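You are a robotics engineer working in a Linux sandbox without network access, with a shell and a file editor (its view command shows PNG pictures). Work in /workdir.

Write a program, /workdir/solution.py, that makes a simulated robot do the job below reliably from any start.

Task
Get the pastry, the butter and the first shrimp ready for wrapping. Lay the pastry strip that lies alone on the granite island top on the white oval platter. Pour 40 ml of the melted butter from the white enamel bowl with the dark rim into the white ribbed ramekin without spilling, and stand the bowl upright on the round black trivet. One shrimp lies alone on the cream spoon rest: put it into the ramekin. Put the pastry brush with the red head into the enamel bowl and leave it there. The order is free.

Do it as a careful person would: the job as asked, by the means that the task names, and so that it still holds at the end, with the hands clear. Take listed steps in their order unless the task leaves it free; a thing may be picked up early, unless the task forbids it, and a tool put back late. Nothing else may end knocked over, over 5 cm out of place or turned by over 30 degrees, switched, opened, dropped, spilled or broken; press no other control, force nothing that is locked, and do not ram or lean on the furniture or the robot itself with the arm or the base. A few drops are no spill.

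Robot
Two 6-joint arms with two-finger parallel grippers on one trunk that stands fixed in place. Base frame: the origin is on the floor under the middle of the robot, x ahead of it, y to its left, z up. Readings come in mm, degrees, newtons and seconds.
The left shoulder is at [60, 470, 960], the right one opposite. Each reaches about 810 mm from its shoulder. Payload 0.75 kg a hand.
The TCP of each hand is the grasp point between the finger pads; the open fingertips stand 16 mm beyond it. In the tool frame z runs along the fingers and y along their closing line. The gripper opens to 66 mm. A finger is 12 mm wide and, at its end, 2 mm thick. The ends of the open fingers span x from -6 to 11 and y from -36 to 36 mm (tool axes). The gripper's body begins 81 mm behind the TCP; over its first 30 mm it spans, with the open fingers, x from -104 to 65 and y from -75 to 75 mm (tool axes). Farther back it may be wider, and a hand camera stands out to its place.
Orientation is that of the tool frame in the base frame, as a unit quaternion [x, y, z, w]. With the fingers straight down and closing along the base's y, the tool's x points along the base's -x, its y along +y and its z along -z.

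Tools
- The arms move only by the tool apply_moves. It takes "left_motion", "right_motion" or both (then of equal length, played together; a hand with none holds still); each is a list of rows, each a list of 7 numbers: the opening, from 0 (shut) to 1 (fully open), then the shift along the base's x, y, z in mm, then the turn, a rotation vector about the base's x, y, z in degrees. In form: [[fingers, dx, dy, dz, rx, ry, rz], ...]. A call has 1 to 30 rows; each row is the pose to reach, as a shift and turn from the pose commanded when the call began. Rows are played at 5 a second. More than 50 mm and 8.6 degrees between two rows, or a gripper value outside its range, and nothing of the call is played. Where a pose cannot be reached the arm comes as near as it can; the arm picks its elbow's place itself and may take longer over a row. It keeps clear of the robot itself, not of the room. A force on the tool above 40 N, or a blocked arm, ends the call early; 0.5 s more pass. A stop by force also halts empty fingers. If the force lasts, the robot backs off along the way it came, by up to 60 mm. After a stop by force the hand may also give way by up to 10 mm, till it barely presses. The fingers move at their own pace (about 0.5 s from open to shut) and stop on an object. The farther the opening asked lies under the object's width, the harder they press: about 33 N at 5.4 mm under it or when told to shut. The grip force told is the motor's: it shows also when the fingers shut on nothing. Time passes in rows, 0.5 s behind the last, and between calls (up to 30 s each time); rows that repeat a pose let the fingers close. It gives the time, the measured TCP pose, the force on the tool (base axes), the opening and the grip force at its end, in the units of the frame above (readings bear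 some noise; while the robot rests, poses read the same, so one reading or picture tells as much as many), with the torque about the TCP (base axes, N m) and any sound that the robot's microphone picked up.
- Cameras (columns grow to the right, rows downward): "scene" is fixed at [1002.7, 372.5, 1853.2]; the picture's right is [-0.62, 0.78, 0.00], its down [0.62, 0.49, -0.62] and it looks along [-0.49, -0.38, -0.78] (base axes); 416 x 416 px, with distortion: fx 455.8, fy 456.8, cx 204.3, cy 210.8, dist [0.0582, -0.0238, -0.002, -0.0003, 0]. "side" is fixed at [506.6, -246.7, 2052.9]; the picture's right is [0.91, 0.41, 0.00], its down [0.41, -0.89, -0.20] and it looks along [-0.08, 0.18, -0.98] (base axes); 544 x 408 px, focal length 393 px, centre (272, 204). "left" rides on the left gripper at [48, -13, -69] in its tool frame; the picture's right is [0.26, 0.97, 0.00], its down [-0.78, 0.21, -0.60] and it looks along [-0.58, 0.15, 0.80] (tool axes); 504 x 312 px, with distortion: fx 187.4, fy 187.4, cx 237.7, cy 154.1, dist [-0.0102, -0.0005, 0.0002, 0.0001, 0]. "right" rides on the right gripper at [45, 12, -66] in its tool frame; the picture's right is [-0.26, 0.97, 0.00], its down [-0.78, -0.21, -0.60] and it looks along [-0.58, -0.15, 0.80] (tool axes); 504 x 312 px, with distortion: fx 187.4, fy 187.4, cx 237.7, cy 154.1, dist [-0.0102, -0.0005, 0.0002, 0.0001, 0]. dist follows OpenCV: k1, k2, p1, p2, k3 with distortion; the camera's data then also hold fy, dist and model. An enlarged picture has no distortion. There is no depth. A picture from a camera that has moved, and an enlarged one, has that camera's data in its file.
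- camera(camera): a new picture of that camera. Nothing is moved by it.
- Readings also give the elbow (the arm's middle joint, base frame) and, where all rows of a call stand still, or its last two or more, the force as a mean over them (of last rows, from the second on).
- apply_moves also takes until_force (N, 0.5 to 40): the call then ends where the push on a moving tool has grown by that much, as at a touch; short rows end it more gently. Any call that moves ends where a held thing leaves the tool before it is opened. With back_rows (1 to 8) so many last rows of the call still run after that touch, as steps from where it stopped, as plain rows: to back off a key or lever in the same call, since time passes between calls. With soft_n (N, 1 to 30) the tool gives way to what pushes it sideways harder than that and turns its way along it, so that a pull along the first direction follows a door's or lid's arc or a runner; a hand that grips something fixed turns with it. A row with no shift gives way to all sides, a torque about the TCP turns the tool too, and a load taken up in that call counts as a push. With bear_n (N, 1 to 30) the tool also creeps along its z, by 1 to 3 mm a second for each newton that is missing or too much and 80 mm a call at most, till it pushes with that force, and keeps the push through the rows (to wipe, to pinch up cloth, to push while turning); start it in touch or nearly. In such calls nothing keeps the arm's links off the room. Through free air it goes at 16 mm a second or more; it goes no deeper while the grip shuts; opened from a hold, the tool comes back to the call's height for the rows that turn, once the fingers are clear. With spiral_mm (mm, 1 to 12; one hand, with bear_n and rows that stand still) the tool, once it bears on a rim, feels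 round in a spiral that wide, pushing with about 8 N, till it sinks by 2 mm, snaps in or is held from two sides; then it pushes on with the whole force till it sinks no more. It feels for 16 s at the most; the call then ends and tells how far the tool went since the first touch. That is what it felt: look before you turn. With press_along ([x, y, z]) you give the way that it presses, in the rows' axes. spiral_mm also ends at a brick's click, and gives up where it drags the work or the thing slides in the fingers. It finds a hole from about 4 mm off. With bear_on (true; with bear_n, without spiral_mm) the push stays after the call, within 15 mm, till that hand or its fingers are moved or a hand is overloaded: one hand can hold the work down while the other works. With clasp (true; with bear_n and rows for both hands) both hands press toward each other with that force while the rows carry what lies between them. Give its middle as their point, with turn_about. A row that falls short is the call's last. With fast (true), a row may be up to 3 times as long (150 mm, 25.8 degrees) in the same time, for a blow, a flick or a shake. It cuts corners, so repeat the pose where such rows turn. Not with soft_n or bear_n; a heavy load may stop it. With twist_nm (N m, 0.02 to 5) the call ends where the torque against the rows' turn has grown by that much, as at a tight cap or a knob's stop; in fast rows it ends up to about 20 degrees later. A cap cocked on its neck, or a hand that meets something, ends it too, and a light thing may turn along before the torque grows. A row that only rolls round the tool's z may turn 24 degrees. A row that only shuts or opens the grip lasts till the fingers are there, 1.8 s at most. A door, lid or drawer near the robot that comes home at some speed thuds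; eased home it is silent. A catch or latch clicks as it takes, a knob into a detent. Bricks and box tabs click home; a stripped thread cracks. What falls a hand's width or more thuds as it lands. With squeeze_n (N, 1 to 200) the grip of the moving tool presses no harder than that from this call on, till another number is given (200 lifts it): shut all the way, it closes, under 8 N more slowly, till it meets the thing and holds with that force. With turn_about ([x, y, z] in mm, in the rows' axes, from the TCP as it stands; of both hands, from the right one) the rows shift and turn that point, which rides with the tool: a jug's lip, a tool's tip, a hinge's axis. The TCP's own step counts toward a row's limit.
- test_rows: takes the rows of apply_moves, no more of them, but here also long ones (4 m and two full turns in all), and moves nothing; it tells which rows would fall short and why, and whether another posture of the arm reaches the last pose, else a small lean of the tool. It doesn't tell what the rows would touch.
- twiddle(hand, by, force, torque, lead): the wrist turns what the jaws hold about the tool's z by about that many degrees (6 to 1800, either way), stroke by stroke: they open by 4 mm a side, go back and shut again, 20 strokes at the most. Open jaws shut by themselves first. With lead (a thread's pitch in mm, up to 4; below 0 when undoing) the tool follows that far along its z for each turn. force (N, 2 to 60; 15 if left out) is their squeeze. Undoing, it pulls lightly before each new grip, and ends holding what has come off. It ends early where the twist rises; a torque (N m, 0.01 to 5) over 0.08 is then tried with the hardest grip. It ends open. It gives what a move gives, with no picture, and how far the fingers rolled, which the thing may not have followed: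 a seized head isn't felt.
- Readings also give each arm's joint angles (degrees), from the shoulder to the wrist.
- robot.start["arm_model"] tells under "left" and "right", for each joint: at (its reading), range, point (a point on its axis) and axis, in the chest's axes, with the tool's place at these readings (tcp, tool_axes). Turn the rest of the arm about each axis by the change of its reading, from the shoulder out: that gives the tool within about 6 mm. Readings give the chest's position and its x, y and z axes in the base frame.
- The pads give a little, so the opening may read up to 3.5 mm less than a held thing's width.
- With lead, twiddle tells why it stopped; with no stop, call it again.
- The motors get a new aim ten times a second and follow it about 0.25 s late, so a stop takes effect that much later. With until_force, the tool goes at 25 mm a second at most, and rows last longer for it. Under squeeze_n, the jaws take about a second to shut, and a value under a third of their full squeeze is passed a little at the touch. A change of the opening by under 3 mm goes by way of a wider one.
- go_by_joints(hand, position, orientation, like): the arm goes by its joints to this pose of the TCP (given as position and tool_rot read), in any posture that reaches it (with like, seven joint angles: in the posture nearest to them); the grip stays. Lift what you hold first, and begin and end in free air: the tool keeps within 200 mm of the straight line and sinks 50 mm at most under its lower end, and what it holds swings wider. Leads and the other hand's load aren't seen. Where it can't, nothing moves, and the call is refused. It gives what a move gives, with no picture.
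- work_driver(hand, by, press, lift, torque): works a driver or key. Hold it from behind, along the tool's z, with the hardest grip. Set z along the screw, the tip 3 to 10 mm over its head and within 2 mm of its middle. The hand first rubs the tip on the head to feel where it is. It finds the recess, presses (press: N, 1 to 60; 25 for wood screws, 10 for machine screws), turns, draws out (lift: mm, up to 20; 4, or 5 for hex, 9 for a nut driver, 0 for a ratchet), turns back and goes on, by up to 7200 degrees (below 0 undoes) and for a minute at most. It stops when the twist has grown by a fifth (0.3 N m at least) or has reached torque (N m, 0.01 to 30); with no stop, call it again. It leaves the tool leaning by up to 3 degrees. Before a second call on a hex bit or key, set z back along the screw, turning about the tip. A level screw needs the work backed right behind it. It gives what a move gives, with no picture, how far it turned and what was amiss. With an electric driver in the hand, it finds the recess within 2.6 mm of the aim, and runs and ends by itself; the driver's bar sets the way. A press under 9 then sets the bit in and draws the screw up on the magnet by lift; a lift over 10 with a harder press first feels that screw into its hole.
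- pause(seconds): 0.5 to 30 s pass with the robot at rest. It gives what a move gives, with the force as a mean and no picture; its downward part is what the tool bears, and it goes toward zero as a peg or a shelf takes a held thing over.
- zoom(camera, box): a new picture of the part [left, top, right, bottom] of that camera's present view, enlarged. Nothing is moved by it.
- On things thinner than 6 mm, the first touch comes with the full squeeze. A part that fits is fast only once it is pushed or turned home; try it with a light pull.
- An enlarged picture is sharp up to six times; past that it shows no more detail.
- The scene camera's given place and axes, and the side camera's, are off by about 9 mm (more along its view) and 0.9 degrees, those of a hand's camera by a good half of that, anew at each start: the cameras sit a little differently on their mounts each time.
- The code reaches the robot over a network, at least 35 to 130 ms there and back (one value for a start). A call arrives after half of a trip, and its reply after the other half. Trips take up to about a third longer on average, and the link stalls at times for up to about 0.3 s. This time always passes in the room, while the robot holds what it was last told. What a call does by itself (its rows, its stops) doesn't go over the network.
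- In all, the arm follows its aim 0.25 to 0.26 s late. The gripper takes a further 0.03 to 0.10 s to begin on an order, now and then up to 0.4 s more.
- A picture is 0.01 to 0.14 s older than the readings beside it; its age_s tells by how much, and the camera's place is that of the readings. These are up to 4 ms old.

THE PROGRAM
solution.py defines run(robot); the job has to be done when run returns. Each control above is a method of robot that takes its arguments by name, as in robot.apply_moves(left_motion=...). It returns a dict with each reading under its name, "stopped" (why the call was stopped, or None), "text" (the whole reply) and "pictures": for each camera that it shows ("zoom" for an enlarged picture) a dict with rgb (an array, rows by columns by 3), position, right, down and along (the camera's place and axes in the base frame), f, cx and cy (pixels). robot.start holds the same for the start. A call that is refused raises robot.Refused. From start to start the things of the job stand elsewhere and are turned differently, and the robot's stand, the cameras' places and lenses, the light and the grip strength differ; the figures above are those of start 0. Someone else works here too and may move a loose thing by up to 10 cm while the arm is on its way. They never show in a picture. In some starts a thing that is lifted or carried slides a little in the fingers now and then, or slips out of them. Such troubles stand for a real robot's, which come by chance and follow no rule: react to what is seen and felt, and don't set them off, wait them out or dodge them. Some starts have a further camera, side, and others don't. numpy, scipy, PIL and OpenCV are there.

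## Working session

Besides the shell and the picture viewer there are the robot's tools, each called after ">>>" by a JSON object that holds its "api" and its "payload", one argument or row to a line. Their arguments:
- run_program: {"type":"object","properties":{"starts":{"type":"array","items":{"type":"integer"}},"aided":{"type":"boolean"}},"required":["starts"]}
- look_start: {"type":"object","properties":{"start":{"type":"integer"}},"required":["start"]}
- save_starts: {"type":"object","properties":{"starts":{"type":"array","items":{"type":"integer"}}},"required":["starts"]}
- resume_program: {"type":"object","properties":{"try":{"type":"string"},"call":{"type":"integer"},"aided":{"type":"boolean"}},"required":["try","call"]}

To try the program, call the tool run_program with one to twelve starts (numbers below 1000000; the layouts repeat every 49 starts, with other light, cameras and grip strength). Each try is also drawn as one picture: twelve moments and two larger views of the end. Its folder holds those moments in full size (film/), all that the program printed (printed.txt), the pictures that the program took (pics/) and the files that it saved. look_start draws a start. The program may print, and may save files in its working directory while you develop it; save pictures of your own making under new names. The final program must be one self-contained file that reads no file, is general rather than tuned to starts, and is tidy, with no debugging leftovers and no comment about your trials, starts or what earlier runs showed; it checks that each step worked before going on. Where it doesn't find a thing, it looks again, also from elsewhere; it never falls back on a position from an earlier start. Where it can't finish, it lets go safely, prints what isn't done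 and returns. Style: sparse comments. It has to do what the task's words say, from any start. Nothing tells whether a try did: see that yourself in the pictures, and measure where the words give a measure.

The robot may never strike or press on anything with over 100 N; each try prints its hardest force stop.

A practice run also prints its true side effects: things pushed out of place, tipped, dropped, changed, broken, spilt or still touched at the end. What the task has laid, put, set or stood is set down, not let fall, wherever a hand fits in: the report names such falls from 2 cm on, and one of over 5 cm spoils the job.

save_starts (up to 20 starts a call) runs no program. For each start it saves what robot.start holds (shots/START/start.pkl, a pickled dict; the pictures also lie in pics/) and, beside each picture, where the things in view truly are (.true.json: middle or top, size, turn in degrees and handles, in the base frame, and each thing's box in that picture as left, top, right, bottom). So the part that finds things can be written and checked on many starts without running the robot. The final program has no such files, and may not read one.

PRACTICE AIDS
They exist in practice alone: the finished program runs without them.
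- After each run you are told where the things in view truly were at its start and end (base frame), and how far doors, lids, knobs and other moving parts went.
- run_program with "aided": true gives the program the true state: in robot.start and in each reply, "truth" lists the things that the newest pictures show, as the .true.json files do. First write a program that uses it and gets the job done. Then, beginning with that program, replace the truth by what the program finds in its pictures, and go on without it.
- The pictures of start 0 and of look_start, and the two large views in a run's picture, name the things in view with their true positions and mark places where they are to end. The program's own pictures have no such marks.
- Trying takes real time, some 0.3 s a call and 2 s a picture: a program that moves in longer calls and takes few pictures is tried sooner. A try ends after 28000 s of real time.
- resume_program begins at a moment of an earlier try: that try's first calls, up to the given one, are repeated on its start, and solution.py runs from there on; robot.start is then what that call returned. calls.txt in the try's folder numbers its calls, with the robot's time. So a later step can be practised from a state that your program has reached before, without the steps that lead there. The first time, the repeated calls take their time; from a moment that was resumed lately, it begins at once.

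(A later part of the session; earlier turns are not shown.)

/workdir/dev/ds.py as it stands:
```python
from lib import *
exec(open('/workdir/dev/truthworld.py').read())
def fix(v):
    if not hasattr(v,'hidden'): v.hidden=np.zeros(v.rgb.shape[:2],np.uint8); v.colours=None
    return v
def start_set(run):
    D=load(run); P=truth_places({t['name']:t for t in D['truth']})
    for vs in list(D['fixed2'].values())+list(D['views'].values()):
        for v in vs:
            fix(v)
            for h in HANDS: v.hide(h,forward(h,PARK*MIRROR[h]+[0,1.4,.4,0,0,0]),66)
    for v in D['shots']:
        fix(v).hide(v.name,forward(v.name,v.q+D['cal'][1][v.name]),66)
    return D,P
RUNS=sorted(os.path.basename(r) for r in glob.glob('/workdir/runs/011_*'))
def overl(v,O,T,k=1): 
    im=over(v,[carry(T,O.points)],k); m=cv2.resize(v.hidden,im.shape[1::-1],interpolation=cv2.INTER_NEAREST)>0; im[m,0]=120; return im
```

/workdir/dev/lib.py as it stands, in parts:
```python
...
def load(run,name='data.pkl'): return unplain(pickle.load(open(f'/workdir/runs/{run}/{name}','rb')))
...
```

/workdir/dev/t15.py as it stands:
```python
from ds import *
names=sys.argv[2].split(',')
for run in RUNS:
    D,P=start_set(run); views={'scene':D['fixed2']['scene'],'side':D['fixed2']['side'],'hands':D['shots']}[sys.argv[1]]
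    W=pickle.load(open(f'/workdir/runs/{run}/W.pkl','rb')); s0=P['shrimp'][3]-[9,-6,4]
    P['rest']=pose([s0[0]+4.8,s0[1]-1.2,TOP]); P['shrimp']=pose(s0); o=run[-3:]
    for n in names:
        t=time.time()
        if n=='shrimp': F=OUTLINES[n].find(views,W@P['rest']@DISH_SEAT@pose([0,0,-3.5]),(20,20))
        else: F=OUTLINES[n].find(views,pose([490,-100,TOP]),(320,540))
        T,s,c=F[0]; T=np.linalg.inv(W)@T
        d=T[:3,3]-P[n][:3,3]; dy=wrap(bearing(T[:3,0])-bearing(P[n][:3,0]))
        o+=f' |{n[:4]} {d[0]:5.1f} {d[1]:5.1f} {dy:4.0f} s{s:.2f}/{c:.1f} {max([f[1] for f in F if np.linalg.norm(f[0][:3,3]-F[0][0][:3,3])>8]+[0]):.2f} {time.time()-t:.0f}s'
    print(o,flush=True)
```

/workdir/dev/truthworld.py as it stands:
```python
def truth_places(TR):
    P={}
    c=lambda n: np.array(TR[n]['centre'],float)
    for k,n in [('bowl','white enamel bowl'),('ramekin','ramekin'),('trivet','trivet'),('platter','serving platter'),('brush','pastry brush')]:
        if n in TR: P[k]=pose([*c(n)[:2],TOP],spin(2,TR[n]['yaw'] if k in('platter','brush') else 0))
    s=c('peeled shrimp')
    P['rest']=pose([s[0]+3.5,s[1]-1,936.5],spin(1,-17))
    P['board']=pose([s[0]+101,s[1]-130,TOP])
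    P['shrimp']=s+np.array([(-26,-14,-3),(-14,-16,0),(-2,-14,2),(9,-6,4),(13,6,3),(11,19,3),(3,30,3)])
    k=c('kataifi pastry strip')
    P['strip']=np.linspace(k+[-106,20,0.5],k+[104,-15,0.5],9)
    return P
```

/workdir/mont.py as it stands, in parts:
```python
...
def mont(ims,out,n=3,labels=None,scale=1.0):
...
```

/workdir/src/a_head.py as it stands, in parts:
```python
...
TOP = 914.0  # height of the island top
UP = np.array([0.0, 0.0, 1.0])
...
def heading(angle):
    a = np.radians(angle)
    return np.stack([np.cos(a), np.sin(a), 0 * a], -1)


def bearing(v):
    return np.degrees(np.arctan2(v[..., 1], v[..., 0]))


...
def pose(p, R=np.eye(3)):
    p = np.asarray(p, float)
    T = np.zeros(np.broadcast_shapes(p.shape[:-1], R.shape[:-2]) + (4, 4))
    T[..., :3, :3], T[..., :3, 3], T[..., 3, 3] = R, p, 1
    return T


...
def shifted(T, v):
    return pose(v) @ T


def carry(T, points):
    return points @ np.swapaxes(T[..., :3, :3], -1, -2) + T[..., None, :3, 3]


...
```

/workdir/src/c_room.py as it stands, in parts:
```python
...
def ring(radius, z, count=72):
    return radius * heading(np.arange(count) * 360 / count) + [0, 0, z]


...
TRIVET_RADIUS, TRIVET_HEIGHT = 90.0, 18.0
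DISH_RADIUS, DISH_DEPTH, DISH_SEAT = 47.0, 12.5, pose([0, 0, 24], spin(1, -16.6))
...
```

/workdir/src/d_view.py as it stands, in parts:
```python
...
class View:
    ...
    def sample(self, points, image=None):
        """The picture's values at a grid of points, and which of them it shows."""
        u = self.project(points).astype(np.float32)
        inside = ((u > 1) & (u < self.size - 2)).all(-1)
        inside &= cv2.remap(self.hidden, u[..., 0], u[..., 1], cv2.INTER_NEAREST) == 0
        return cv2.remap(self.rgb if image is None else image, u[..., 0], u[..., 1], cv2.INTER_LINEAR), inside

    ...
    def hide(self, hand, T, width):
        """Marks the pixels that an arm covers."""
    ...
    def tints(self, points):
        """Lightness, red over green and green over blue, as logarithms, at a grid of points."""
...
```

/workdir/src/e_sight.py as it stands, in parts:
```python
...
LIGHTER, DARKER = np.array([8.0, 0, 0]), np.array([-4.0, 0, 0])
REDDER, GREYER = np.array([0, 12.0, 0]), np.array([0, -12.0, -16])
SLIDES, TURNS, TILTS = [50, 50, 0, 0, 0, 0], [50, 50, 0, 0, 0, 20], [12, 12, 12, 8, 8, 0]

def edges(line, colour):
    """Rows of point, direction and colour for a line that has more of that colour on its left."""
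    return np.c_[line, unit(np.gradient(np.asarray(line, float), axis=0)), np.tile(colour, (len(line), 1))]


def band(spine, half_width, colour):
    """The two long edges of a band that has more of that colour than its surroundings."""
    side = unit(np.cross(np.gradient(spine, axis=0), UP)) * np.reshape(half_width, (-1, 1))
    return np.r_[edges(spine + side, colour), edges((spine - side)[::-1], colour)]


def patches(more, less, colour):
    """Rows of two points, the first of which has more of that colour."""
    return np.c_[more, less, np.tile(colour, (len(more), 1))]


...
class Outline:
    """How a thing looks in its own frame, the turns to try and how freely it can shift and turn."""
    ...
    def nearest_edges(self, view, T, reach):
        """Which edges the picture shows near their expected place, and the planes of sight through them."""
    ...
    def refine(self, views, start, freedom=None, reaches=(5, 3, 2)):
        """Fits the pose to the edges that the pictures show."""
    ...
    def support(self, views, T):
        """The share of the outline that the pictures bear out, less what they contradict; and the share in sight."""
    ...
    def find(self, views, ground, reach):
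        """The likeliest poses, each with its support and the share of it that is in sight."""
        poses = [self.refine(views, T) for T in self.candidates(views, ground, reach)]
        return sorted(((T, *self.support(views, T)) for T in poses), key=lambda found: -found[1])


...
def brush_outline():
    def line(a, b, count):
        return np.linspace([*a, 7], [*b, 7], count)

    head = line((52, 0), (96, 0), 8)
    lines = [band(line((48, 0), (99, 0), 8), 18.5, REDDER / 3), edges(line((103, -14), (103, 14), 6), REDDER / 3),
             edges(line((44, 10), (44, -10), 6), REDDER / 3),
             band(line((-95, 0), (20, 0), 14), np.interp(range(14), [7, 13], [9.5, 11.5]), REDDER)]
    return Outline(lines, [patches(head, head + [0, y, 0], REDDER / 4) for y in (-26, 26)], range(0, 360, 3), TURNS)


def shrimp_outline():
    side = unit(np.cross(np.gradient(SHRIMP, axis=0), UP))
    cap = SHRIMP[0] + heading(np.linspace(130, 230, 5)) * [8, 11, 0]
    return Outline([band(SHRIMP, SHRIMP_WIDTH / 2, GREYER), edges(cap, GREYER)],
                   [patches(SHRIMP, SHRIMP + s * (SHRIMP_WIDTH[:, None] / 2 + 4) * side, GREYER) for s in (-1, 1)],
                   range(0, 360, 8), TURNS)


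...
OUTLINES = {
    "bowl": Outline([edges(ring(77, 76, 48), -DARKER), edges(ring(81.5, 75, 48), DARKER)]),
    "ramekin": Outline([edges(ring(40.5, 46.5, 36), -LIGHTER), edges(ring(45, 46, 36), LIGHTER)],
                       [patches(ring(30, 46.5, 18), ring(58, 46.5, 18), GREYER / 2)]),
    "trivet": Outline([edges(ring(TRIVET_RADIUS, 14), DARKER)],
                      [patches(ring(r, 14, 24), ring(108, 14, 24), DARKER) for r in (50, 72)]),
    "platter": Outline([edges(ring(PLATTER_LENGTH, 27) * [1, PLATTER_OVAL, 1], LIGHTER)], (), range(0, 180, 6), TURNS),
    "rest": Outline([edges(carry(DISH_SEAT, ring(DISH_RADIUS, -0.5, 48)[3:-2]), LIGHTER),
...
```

View /tmp/a.png

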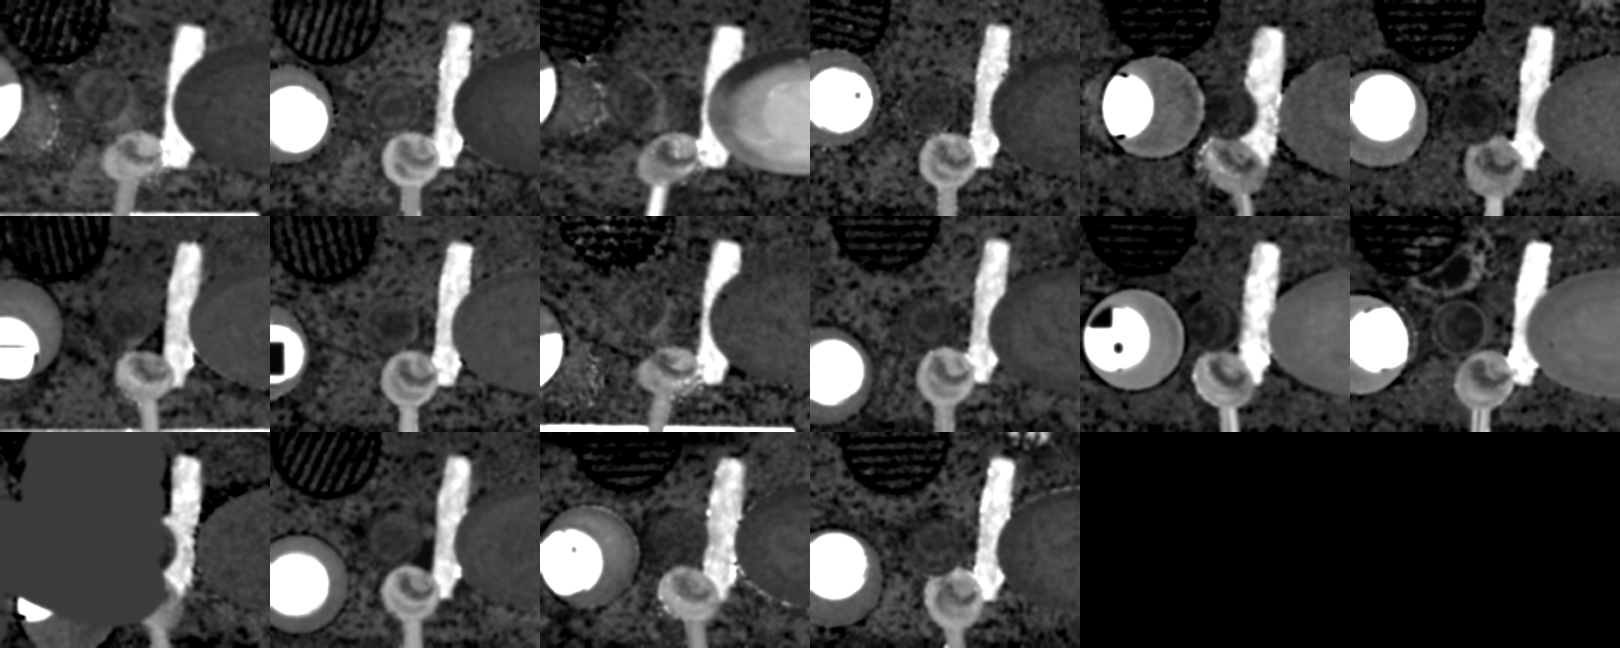

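```bash
cd /workdir && python3 - <<'E'
s=open('src/e_sight.py').read()
s=s.replace('''REDDER, GREYER = np.array([0, 12.0, 0]), np.array([0, -12.0, -16])
''','''REDDER, GREYER = np.array([0, 4.0, -1.5]), np.array([0, -12.0, -16])
BLACKER, WOODIER, CREAMIER = np.array([-1.0, -4, -4]), np.array([0, 4.0, 6]), np.array([0, -26.0, 20])
''')
a=s.index("    lines = [band(line((48"); b=s.index("def shrimp_outline")
s=s[:a]+'''    lines = [band(line((48, 0), (99, 0), 8), 18.5, REDDER), edges(line((103, -14), (103, 14), 6), REDDER),
             edges(line((44, 10), (44, -10), 8), REDDER), edges(line((-104, 5), (-104, -5), 3), WOODIER),
             band(line((-95, 0), (20, 0), 14), np.interp(range(14), [7, 13], [9.5, 11.5]), WOODIER)]
    return Outline(lines, [patches(head, head + [0, y, 0], REDDER / 2) for y in (-26, 26)], range(0, 360, 3), TURNS)


def rest_outline():
    rim, inner, outer = (carry(DISH_SEAT, ring(r, -0.5, 48)[3:-2]) for r in (DISH_RADIUS, 41, 56))
    handle = carry(DISH_SEAT, np.linspace([54, 0, 0], [80, 0, 0], 8))
    return Outline([edges(rim, LIGHTER), band(handle, 13, LIGHTER)], [patches(inner[::2], outer[::2], CREAMIER)],
                   range(-30, 31, 6), TURNS)


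'''+s[b:]
a=s.index('    "trivet"'); b=s.index('    "platter"')
s=s[:a]+'''    "trivet": Outline([edges(ring(TRIVET_RADIUS, 14), BLACKER)], [patches(ring(86, 17, 36), ring(99, 17, 36), BLACKER)]),
'''+s[b:]
a=s.index('    "rest"'); b=s.index('    "brush"')
s=s[:a]+'''    "rest": rest_outline(),
'''+s[b:]
open('src/e_sight.py','w').write(s)
E
cd dev; sed -i "s/'hands':D\['shots'\]}/'hands':D['shots'],'sh':D['fixed2']['scene']+D['shots']}/" t15.py; python3 t15.py side trivet,rest,brush > /tmp/o1 & python3 t15.py scene trivet,rest,brush; wait; cat /tmp/o1
cat > t18.py <<'E'
from ds import *
ims=[]
for run in ['009_start5','009_start0']:
    D=load(run); P=truth_places({t['name']:t for t in D['truth']}); O=OUTLINES['ramekin']
    for tag in ['empty','tilt48','tilt50','tilt52','tilt54','tilt58','full']:
        v=fix([v for v in D['views'][tag] if v.name=='left'][0])
        T=O.refine([v],O.find([v],P['ramekin'],(12,12))[0][0],[5,5,1.5,0,0,0]); az=bearing(T[:3,3]-v.eye)
        a=az+np.arange(-80,80,0.6); z=np.arange(52,0,-0.2)
        p=carry(T,39*heading(a)[None]+z[:,None,None]*UP); im=v.sample(p)[0][:,:,::-1].copy(); im=np.uint8(255*(im/255)**0.6)
        for t in range(0,52,5): i=int((52-t)/.2)-1; im[i,::6]=(255,0,0); cv2.putText(im,str(t),(0,i),0,0.35,(0,255,0))
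        ims.append(im); print(run,tag,T[:3,3],O.support([v],T))
mont(ims,'/tmp/a.png',5,scale=1.2)
E
python3 t18.py
```

```text
100 |triv 142.6 -139.0   -0 s0.63/1.0 0.41 0s |rest  -0.0   0.2    5 s0.79/1.0 0.46 2s |brus  -2.1   1.5   -0 s0.95/1.0 0.00 2s
102 |triv 131.4 -90.7    0 s0.60/1.0 0.36 0s |rest  -0.5   0.6    6 s0.78/1.0 0.62 2s |brus  -1.5   4.1   -2 s0.66/1.0 0.64 2s
104 |triv  -0.7   0.9   -1 s0.84/1.0 0.54 0s |rest  -0.2  -0.8   -6 s0.70/1.0 0.53 2s |brus   0.1  -0.2    0 s0.98/1.0 0.68 2s
109 |triv  -1.4   0.3   -0 s0.45/1.0 0.42 0s |rest  -0.2  -0.0   -3 s0.79/1.0 0.50 2s |brus   0.7  -0.6    0 s0.98/1.0 0.72 2s
112 |triv 217.9 -162.6    1 s0.81/1.0 0.36 0s |rest  -0.3  -0.2    0 s0.70/1.0 0.58 3s |brus  -2.4  -2.0   -0 s0.95/1.0 0.71 2s
118 |triv  -0.5   1.1    0 s0.97/1.0 0.54 0s |rest   0.2   0.1   -5 s0.71/1.0 0.56 2s |brus   0.3  -0.7    1 s1.00/1.0 0.69 2s
122 |triv 261.2  17.7    0 s0.38/0.4 0.20 0s |rest -275.8 -476.7  -30 s0.64/1.0 0.37 2s |brus  -1.4   0.4    1 s0.84/0.8 0.62 2s
129 |triv  -1.5   1.0   -0 s0.88/1.0 0.50 0s |rest   0.2  -0.3   -5 s0.81/1.0 0.52 2s |brus   0.2  -1.3   -0 s0.98/1.0 0.69 2s
131 |triv  -1.2   0.2   -0 s0.70/1.0 0.45 0s |rest  -0.1  -0.1   -2 s0.87/1.0 0.50 3s |brus  -1.0  -0.2   -1 s0.95/1.0 0.72 2s
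138 |triv  96.6 -47.5    0 s0.59/1.0 0.28 0s |rest  -0.4  -0.1   -5 s0.73/1.0 0.46 2s |brus   1.3  -0.4    1 s0.99/1.0 0.60 2s
140 |triv   0.4  -0.1    0 s0.97/1.0 0.57 0s |rest  -0.7  -0.2    3 s0.64/1.0 0.38 2s |brus  -2.8   1.0    2 s0.86/1.0 0.56 2s
145 |triv 230.8 -157.3    0 s0.52/1.0 0.35 0s |rest   0.1   0.3    6 s0.83/1.0 0.59 2s |brus  -0.7   1.3   -1 s0.79/1.0 0.64 2s
100 |triv  -1.1  -0.2   -0 s0.86/1.0 0.34 0s |rest  -0.1  -0.0   -0 s0.87/1.0 0.57 2s |brus  -0.8   0.6   -0 s0.97/1.0 0.68 2s
102 |triv  -0.5   1.0    0 s0.76/1.0 0.31 0s |rest  -0.3  -0.2    0 s0.90/1.0 0.54 2s |brus  -0.8   2.0    0 s0.98/1.0 0.71 2s
104 |triv  -0.9   0.0   -1 s0.92/1.0 0.38 0s |rest  -0.3   0.0   -1 s0.78/1.0 0.56 2s |brus  -0.3   1.5    1 s0.99/1.0 0.67 2s
109 |triv  -0.8  -0.7   -0 s0.95/1.0 0.40 0s |rest   0.1  -0.0    1 s0.90/1.0 0.59 2s |brus  -0.6  -0.4   -0 s0.99/1.0 0.71 2s
112 |triv  -1.2  -0.5    1 s0.96/1.0 0.48 0s |rest   0.4   0.2   -0 s0.89/1.0 0.66 2s |brus   0.1  -0.6    0 s0.98/1.0 0.60 2s
118 |triv   0.2  -0.1    0 s0.75/1.0 0.45 0s |rest   0.3  -0.1    2 s0.89/1.0 0.48 1s |brus   0.1   0.9    0 s0.91/1.0 0.62 1s
122 |triv  -1.0   0.5    0 s0.61/1.0 0.43 0s |rest   0.4   0.2   -2 s0.62/1.0 0.57 3s |brus  -0.3   1.4    0 s0.98/1.0 0.65 2s
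129 |triv  -0.9   0.3   -0 s0.91/1.0 0.43 0s |rest   0.3   0.1   -1 s0.78/1.0 0.56 2s |brus  -1.1  -2.1    0 s0.94/1.0 0.64 2s
131 |triv  -0.2   0.2   -0 s1.00/1.0 0.40 0s |rest   0.3  -0.0   -1 s0.83/1.0 0.60 2s |brus  -0.7   0.6   -0 s0.99/1.0 0.64 2s
138 |triv  -1.2   0.0    0 s0.60/1.0 0.35 0s |rest  -0.2   0.2   -0 s0.90/1.0 0.58 2s |brus  -0.7   0.6    0 s0.99/1.0 0.68 2s
140 |triv  -0.5   0.1    0 s0.56/1.0 0.46 0s |rest  -0.4  -0.1   -1 s0.80/1.0 0.53 2s |brus  -0.7   0.9   -0 s0.94/1.0 0.66 2s
145 |triv  -1.5  -1.3    0 s0.89/1.0 0.43 0s |rest   0.1   0.3    2 s0.79/1.0 0.39 2s |brus   0.3  -0.2   -0 s0.94/1.0 0.62 2s
009_start5 empty [547.95   2.08 915.64] (np.float64(0.9764979821112421), np.float64(1.0))
009_start5 tilt48 [548.     1.85 915.48] (np.float64(0.6609410127003987), np.float64(1.0))
009_start5 tilt50 [548.05   1.93 915.35] (np.float64(0.601600029402309), np.float64(1.0))
009_start5 tilt52 [548.03   1.99 915.55] (np.float64(0.6064092242055469), np.float64(1.0))
009_start5 tilt54 [548.01   1.7  915.56] (np.float64(0.5698563125398424), np.float64(1.0))
009_start5 tilt58 [548.2    1.2  914.78] (np.float64(0.5796057252420319), np.float64(1.0))
009_start5 full [548.07   1.65 915.24] (np.float64(0.8290982948409187), np.float64(1.0))
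009_start0 empty [596.54  -1.96 913.98] (np.float64(0.9780865184134907), np.float64(1.0))
009_start0 tilt48 [596.39  -1.78 913.84] (np.float64(0.7068769683440527), np.float64(1.0))
009_start0 tilt50 [596.42  -1.8  913.85] (np.float64(0.7073895083533392), np.float64(1.0))
009_start0 tilt52 [596.36  -1.76 913.83] (np.float64(0.6339600655767653), np.float64(1.0))
009_start0 tilt54 [596.08  -1.81 914.18] (np.float64(0.6088082984089851), np.float64(1.0))
009_start0 tilt58 [596.23  -2.12 913.63] (np.float64(0.5711850073602465), np.float64(1.0))
009_start0 full [596.72  -2.11 913.97] (np.float64(0.8254314973950386), np.float64(1.0))
```

View /tmp/a.png

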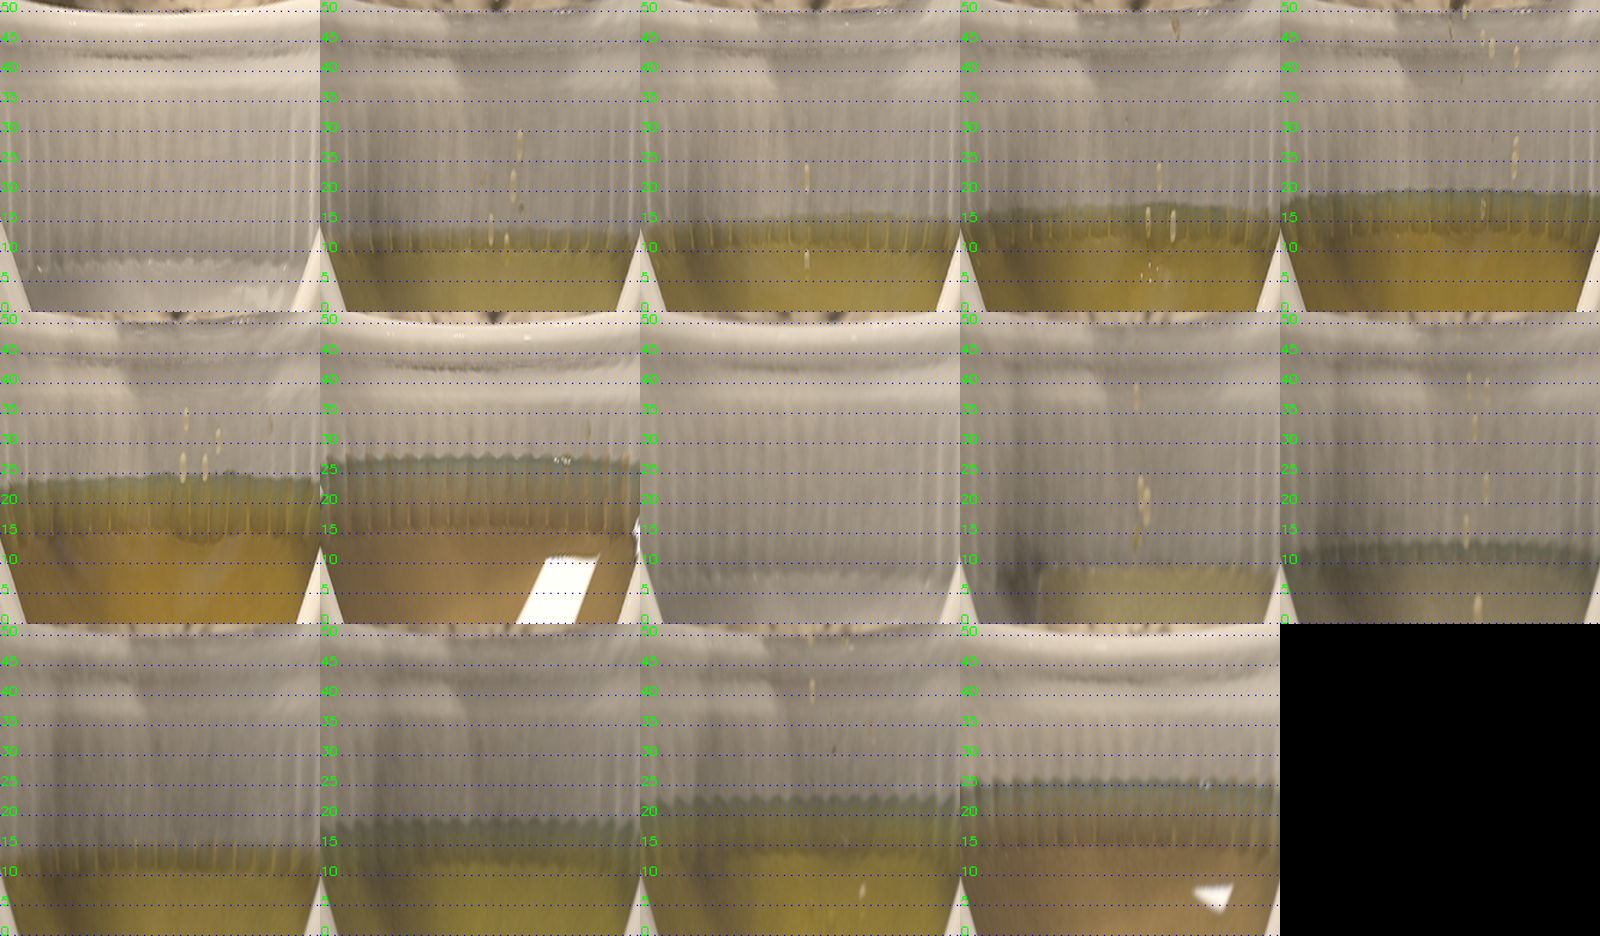

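```bash
cd /workdir/dev; cat > t19.py <<'E'
from ds import *
def circle(views,c,z0,r0,col,reach=4,freez=True):
    x=np.array([0,0,z0,r0],float)
    for it in range(4):
        O=Outline([edges(ring(x[3],x[2],90),col)]); T=pose(c+[x[0],x[1],0])
        idx,pl,off=map(np.concatenate,zip(*(O.nearest_edges(v,T,reach if it<2 else 2) for v in views)))
        d=heading(np.arange(90)*4.)[idx]
        f=lambda x:np.r_[(pl*(c+x[:3]+x[3]*d)).sum(1)-off,x[0]*3,x[1]*3]
        x=least_squares(f,x,loss='cauchy').x
    return x,len(idx),np.median(abs(f(x)))
YEL=np.array([-2.0,0,8])
for run in RUNS:
    D,P=start_set(run); views=D['views']['bowl']+D['shots']; W=pickle.load(open(f'/workdir/runs/{run}/W.pkl','rb'))
    T=OUTLINES['bowl'].refine(views,W@P['bowl'],[5,5,5,0,0,0]); c=np.r_[T[:2,3],TOP]
    T2=OUTLINES['ramekin'].refine(D['views']['ramekin']+D['shots'],W@P['ramekin'],[5,5,5,0,0,0]); c2=np.r_[T2[:2,3],TOP]
    print(run[-3:],'rim z',(T[2,3]-TOP).round(1),circle(views,c,21,55,YEL),'| ram z',(T2[2,3]-TOP).round(1),circle(D['views']['ramekin'],c2,9,37,np.array([12.,0,0]),3))
for run in ['009_start5','009_start0','009_start8']:
    D=load(run); P=truth_places({t['name']:t for t in D['truth']})
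    for tag,B,z,r in(('bowl0',P['bowl'],21,55),('bowl1',shifted(P['trivet'],[0,0,18]),9,46)):
        vs=[fix(v) for v in D['views'][tag]]; T=OUTLINES['bowl'].find(vs,B,(30,30))[0][0]; print(run,tag,T[:3,3]-B[:3,3],circle(vs,T[:3,3],z,r,YEL))
    vs=[fix(v) for v in D['views']['full']]; T=OUTLINES['ramekin'].find(vs,P['ramekin'],(20,20))[0][0]; print('  full',circle(vs,T[:3,3],27,38,np.array([-5.0,0,8]),3))
    vs=[fix(v) for v in D['views']['empty']]; T=OUTLINES['ramekin'].find(vs,P['ramekin'],(20,20))[0][0]; print('  empty',circle(vs,T[:3,3],9,38,np.array([12.,0,0]),3))
E
python3 t19.py
```

```text
100 rim z -0.5 (array([-0.35,  0.01, 20.03, 53.07]), 389, np.float64(0.46148107804879146)) | ram z -0.5 (array([ 3.58,  5.01, 14.9 , 37.54]), 145, np.float64(0.70302179809471))
102 rim z -0.4 (array([-0.48, -0.23, 20.78, 52.93]), 408, np.float64(0.3419961306420305)) | ram z -0.5 (array([ 2.68,  5.21, 14.14, 37.61]), 139, np.float64(0.7935942006051846))
104 rim z -0.7 (array([-0.44,  0.04, 19.92, 53.11]), 317, np.float64(0.30860901923892925)) | ram z -0.6 (array([-2.12, -1.68, 13.76, 34.44]), 104, np.float64(0.9548500404151241))
109 rim z -0.1 (array([-0.11, -0.21, 20.31, 53.39]), 494, np.float64(0.3143500344727528)) | ram z 0.0 (array([ 5.7 , -2.19, 17.55, 38.19]), 129, np.float64(0.9010934998140101))
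112 rim z -0.3 (array([-0.16,  0.  , 20.01, 53.49]), 326, np.float64(0.26884574448223475)) | ram z -0.2 (array([-0.28, -4.3 ,  8.61, 35.22]), 134, np.float64(0.7823127181466134))
118 rim z -0.9 (array([-0.07,  0.25, 19.91, 53.55]), 290, np.float64(0.3618556612702264)) | ram z -0.7 (array([-2.09, -0.45, 10.88, 37.23]), 127, np.float64(1.0316933110972286))
122 rim z -1.4 (array([-0.42, -0.3 , 20.11, 52.96]), 337, np.float64(0.4801024454902745)) | ram z -0.7 (array([-0.79, -0.06, -8.52, 35.21]), 80, np.float64(1.1415504661232632))
129 rim z -0.3 (array([-0.19,  0.17, 19.71, 53.62]), 265, np.float64(0.3369404319747673)) | ram z -0.1 (array([ 0.48, -2.33,  5.88, 34.67]), 162, np.float64(0.9710091931403326))
131 rim z -0.3 (array([-0.2 , -0.  , 19.95, 53.36]), 309, np.float64(0.3215482805846932)) | ram z -0.4 (array([-2.41,  0.07,  7.66, 36.58]), 126, np.float64(0.7914690083713936))
138 rim z -0.7 (array([-0.3 , -0.3 , 20.26, 53.21]), 336, np.float64(0.33500767818918575)) | ram z -0.3 (array([ 1.3 , -4.44, 13.19, 35.76]), 114, np.float64(0.8165056335149359))
140 rim z -1.4 (array([-0.17, -0.25, 20.26, 52.73]), 378, np.float64(0.5636435448301995)) | ram z -0.8 (array([ 3.03, -4.69,  3.6 , 37.75]), 142, np.float64(0.7801012435735046))
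145 rim z -0.6 (array([ 0.1 ,  0.1 , 20.48, 53.2 ]), 230, np.float64(0.40876690943997573)) | ram z -0.0 (array([ 0.75, -0.69, 10.03, 37.17]), 138, np.float64(0.6580923602521409))
009_start5 bowl0 [-0.09 -0.09  0.  ] (array([-0.2 , -0.12, 20.2 , 53.58]), 137, np.float64(0.21703749190089638))
009_start5 bowl1 [ 3.75 -2.77  0.  ] (array([-0.27, -0.25,  8.01, 45.02]), 132, np.float64(0.0852791703102298))
  full (array([ 0.14, -0.12, 28.66, 37.84]), 214, np.float64(0.45143421695308916))
  empty (array([-2.08, -3.19,  6.25, 39.99]), 190, np.float64(1.000801953579554))
009_start0 bowl0 [-2.97 -1.33  0.  ] (array([-0.22, -0.15, 20.68, 53.22]), 160, np.float64(0.2826891960897342))
009_start0 bowl1 [ 4.15 -3.    0.  ] (array([-0.8 , -0.82,  9.41, 45.67]), 136, np.float64(0.09882690853149967))
  full (array([-0.22,  0.38, 27.92, 37.41]), 226, np.float64(0.5071961521587696))
  empty (array([ 0.16, -0.92,  8.49, 37.9 ]), 171, np.float64(1.1837284398675934))
009_start8 bowl0 [-0.56 -5.36  0.  ] (array([-0.16,  0.05, 20.52, 53.33]), 145, np.float64(0.15622156175902546))
009_start8 bowl1 [ 1.43 -4.89  0.  ] (array([-1.68, -0.6 ,  8.76, 44.87]), 135, np.float64(0.09331828796916852))
  full (array([-0.18, -0.16, 27.76, 37.78]), 214, np.float64(0.4627441059834922))
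  empty (array([ 1.05, -1.22,  5.38, 39.81]), 184, np.float64(1.0078051564875068))
```

```bash
cd /workdir/dev; cat > t20.py <<'E'
from ds import *
im=np.full((900,1500,3),255,np.uint8)
for n,run in enumerate(['009_start5','009_start0','009_start8']):
    D=load(run); P=truth_places({t['name']:t for t in D['truth']}); O=OUTLINES['ramekin']
    v=fix([v for v in D['views']['empty'] if v.name=='left'][0]); T0=O.find([v],P['ramekin'],(12,12))[0][0]; lv=[]
    for m,tag in enumerate(['empty']+[k for k in D['views'] if k.startswith('tilt')]+['full']):
        v=fix([v for v in D['views'][tag] if v.name=='left'][0])
        T=O.refine([v],T0,[2,2,.5,0,0,0]); az=bearing(T[:3,3]-v.eye)
        z=np.arange(38,3,-0.2); t,sh=v.tints(carry(T,38*heading(az+np.arange(-60,61,2.))[None]+z[:,None,None]*UP))
        p=np.median(t@[-0.2,-1.3,1],1); p-=np.median(p[:25])
        cv2.polylines(im,[np.c_[500*n+50+np.clip(p,-.1,.5)*800,900-z*22].astype(np.int32)],False,[(255,0,0),(0,150,0),(0,0,255)][m%3])
        lv.append([z[np.argmax(p>th)] if (p>th).any() else 0 for th in(0.04,0.07,0.1)])
    print(np.array(lv).T)
    for zz in range(5,40,5): cv2.putText(im,str(zz),(500*n,900-zz*22),0,0.5,(0,0,0)); im[900-zz*22,::5]=0
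    for k in range(5): im[::5,500*n+50+80*k]=0
    # bowl in hand
    tr={f'tilt{t}':(T,[x for x in tt if 'bowl' in x['name'] and 'enamel' in x['name']][0]) for t,T,tt in D['pour']}
    for tag in ['tilt36','tilt50','tilt62']:
        vs=[fix(v) for v in D['views'][tag] if v.name=='right']; T,x=tr[tag]; vs[0].hide('right',T,5); B=T@np.linalg.inv(D['G'])
        for use in (vs,vs+[fix(v) for v in D['views'][tag] if v.q is None]):
            for v in use[1:]: v.hide('right',T,5)
            F=OUTLINES['bowl'].refine(use,B,TILTS,(12,8,5,3,2))
            print(tag,len(use),'nominal tilt',np.degrees(np.arccos(B[2,2])).round(1),'fit',np.degrees(np.arccos(F[2,2])).round(1),'true',x['tilt'],'c nominal',carry(B,np.array([[0,0,39.]]))[0]-x['centre'],'fit',carry(F,np.array([[0,0,39.]]))[0]-x['centre'],np.round(OUTLINES['bowl'].support(use,F),2))
cv2.imwrite('/tmp/a.png',im)
E
python3 t20.py
```

```text
[[16.4 15.  13.8 13.8 14.2 16.2 18.6 20.2 22.4 25.2 26.8 28.6 29.2 29.8]
 [ 0.   0.   0.   0.  12.4 15.6 17.8 19.6 22.  24.8 26.4 28.2 29.  29.4]
 [ 0.   0.   0.   0.  11.8 15.2 17.6 19.2 21.6 24.6 26.  28.  28.6 29.2]]
tilt36 1 nominal tilt 35.9 fit 31.8 true 39 c nominal [-3.93  5.91  1.99] fit [-15.32   2.03   6.82] [0.24 0.48]
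tilt36 3 nominal tilt 35.9 fit 36.1 true 39 c nominal [-3.93  5.91  1.99] fit [-0.65  0.41  8.51] [0.29 0.8 ]
tilt50 1 nominal tilt 49.9 fit 54.2 true 53 c nominal [-4.17  5.86  0.13] fit [-13.08  -1.98   5.85] [0.08 0.35]
tilt50 3 nominal tilt 49.9 fit 53.9 true 53 c nominal [-4.17  5.86  0.13] fit [0.03 0.53 3.28] [0.2  0.83]
tilt62 1 nominal tilt 62.0 fit 60.5 true 65 c nominal [-3.6   5.35 -1.67] fit [-6.08  2.78 -0.38] [0.04 0.26]
tilt62 3 nominal tilt 62.0 fit 64.4 true 65 c nominal [-3.6   5.35 -1.67] fit [-0.31  0.68  1.48] [0.37 0.83]
[[22.2 18.4 14.6 14.8 14.2 18.  16.4 24.6 23.8 24.  25.4 27.4 28.4 28.2]
 [12.   0.   0.   0.   0.  12.4 15.8 18.2 21.4 22.8 24.8 26.8 28.  27.8]
 [ 0.   0.   0.   0.   0.  11.8 15.4 17.4 21.  22.4 24.4 26.4 27.6 27.4]]
tilt36 1 nominal tilt 36.2 fit 37.9 true 37 c nominal [-5.66  3.99 -2.37] fit [-6.89 -2.62 -1.58] [0.35 0.5 ]
tilt36 3 nominal tilt 36.2 fit 37.0 true 37 c nominal [-5.66  3.99 -2.37] fit [-3.06 -1.99 -2.63] [0.64 0.81]
tilt50 1 nominal tilt 49.7 fit 51.8 true 50 c nominal [-6.2   4.13 -2.9 ] fit [-7.62 -2.94 -1.62] [0.27 0.5 ]
tilt50 3 nominal tilt 49.7 fit 50.8 true 50 c nominal [-6.2   4.13 -2.9 ] fit [-2.9  -1.61 -2.05] [0.52 0.82]
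tilt62 1 nominal tilt 61.9 fit 64.8 true 62 c nominal [-6.13  3.93 -3.87] fit [-10.49  -4.06  -2.21] [0.17 0.31]
tilt62 3 nominal tilt 61.9 fit 62.1 true 62 c nominal [-6.13  3.93 -3.87] fit [-4.08 -1.01 -2.12] [0.23 0.82]
[[17.2 14.8 18.6 15.  19.  15.4 17.6 20.4 23.4 24.4 25.8 27.6 29.4 29. ]
 [11.   0.   0.   0.  12.4 14.  16.6 19.2 22.6 23.6 25.2 27.  29.  28.6]
 [ 0.   0.   0.   0.  11.6 13.6 16.2 18.8 22.4 23.4 25.  26.8 28.8 28.4]]
tilt36 1 nominal tilt 36.3 fit 38.4 true 39 c nominal [-8.68  1.44  7.45] fit [-17.1   -5.38  10.  ] [0.06 0.47]
tilt36 3 nominal tilt 36.3 fit 33.0 true 39 c nominal [-8.68  1.44  7.45] fit [-6.27  1.69  3.97] [0.15 0.83]
tilt50 1 nominal tilt 49.8 fit 49.8 true 52 c nominal [-9.45  2.04  5.01] fit [-9.45  2.04  5.01] [-0.05  0.5 ]
tilt50 3 nominal tilt 49.8 fit 44.2 true 52 c nominal [-9.45  2.04  5.01] fit [-5.47  5.63  4.28] [0.23 0.85]
tilt62 1 nominal tilt 61.8 fit 61.8 true 64 c nominal [-10.75   2.78   2.35] fit [-10.75   2.78   2.35] [-0.05  0.31]
tilt62 3 nominal tilt 61.8 fit 54.9 true 64 c nominal [-10.75   2.78   2.35] fit [-8.73  4.89  0.82] [0.17 0.82]
```

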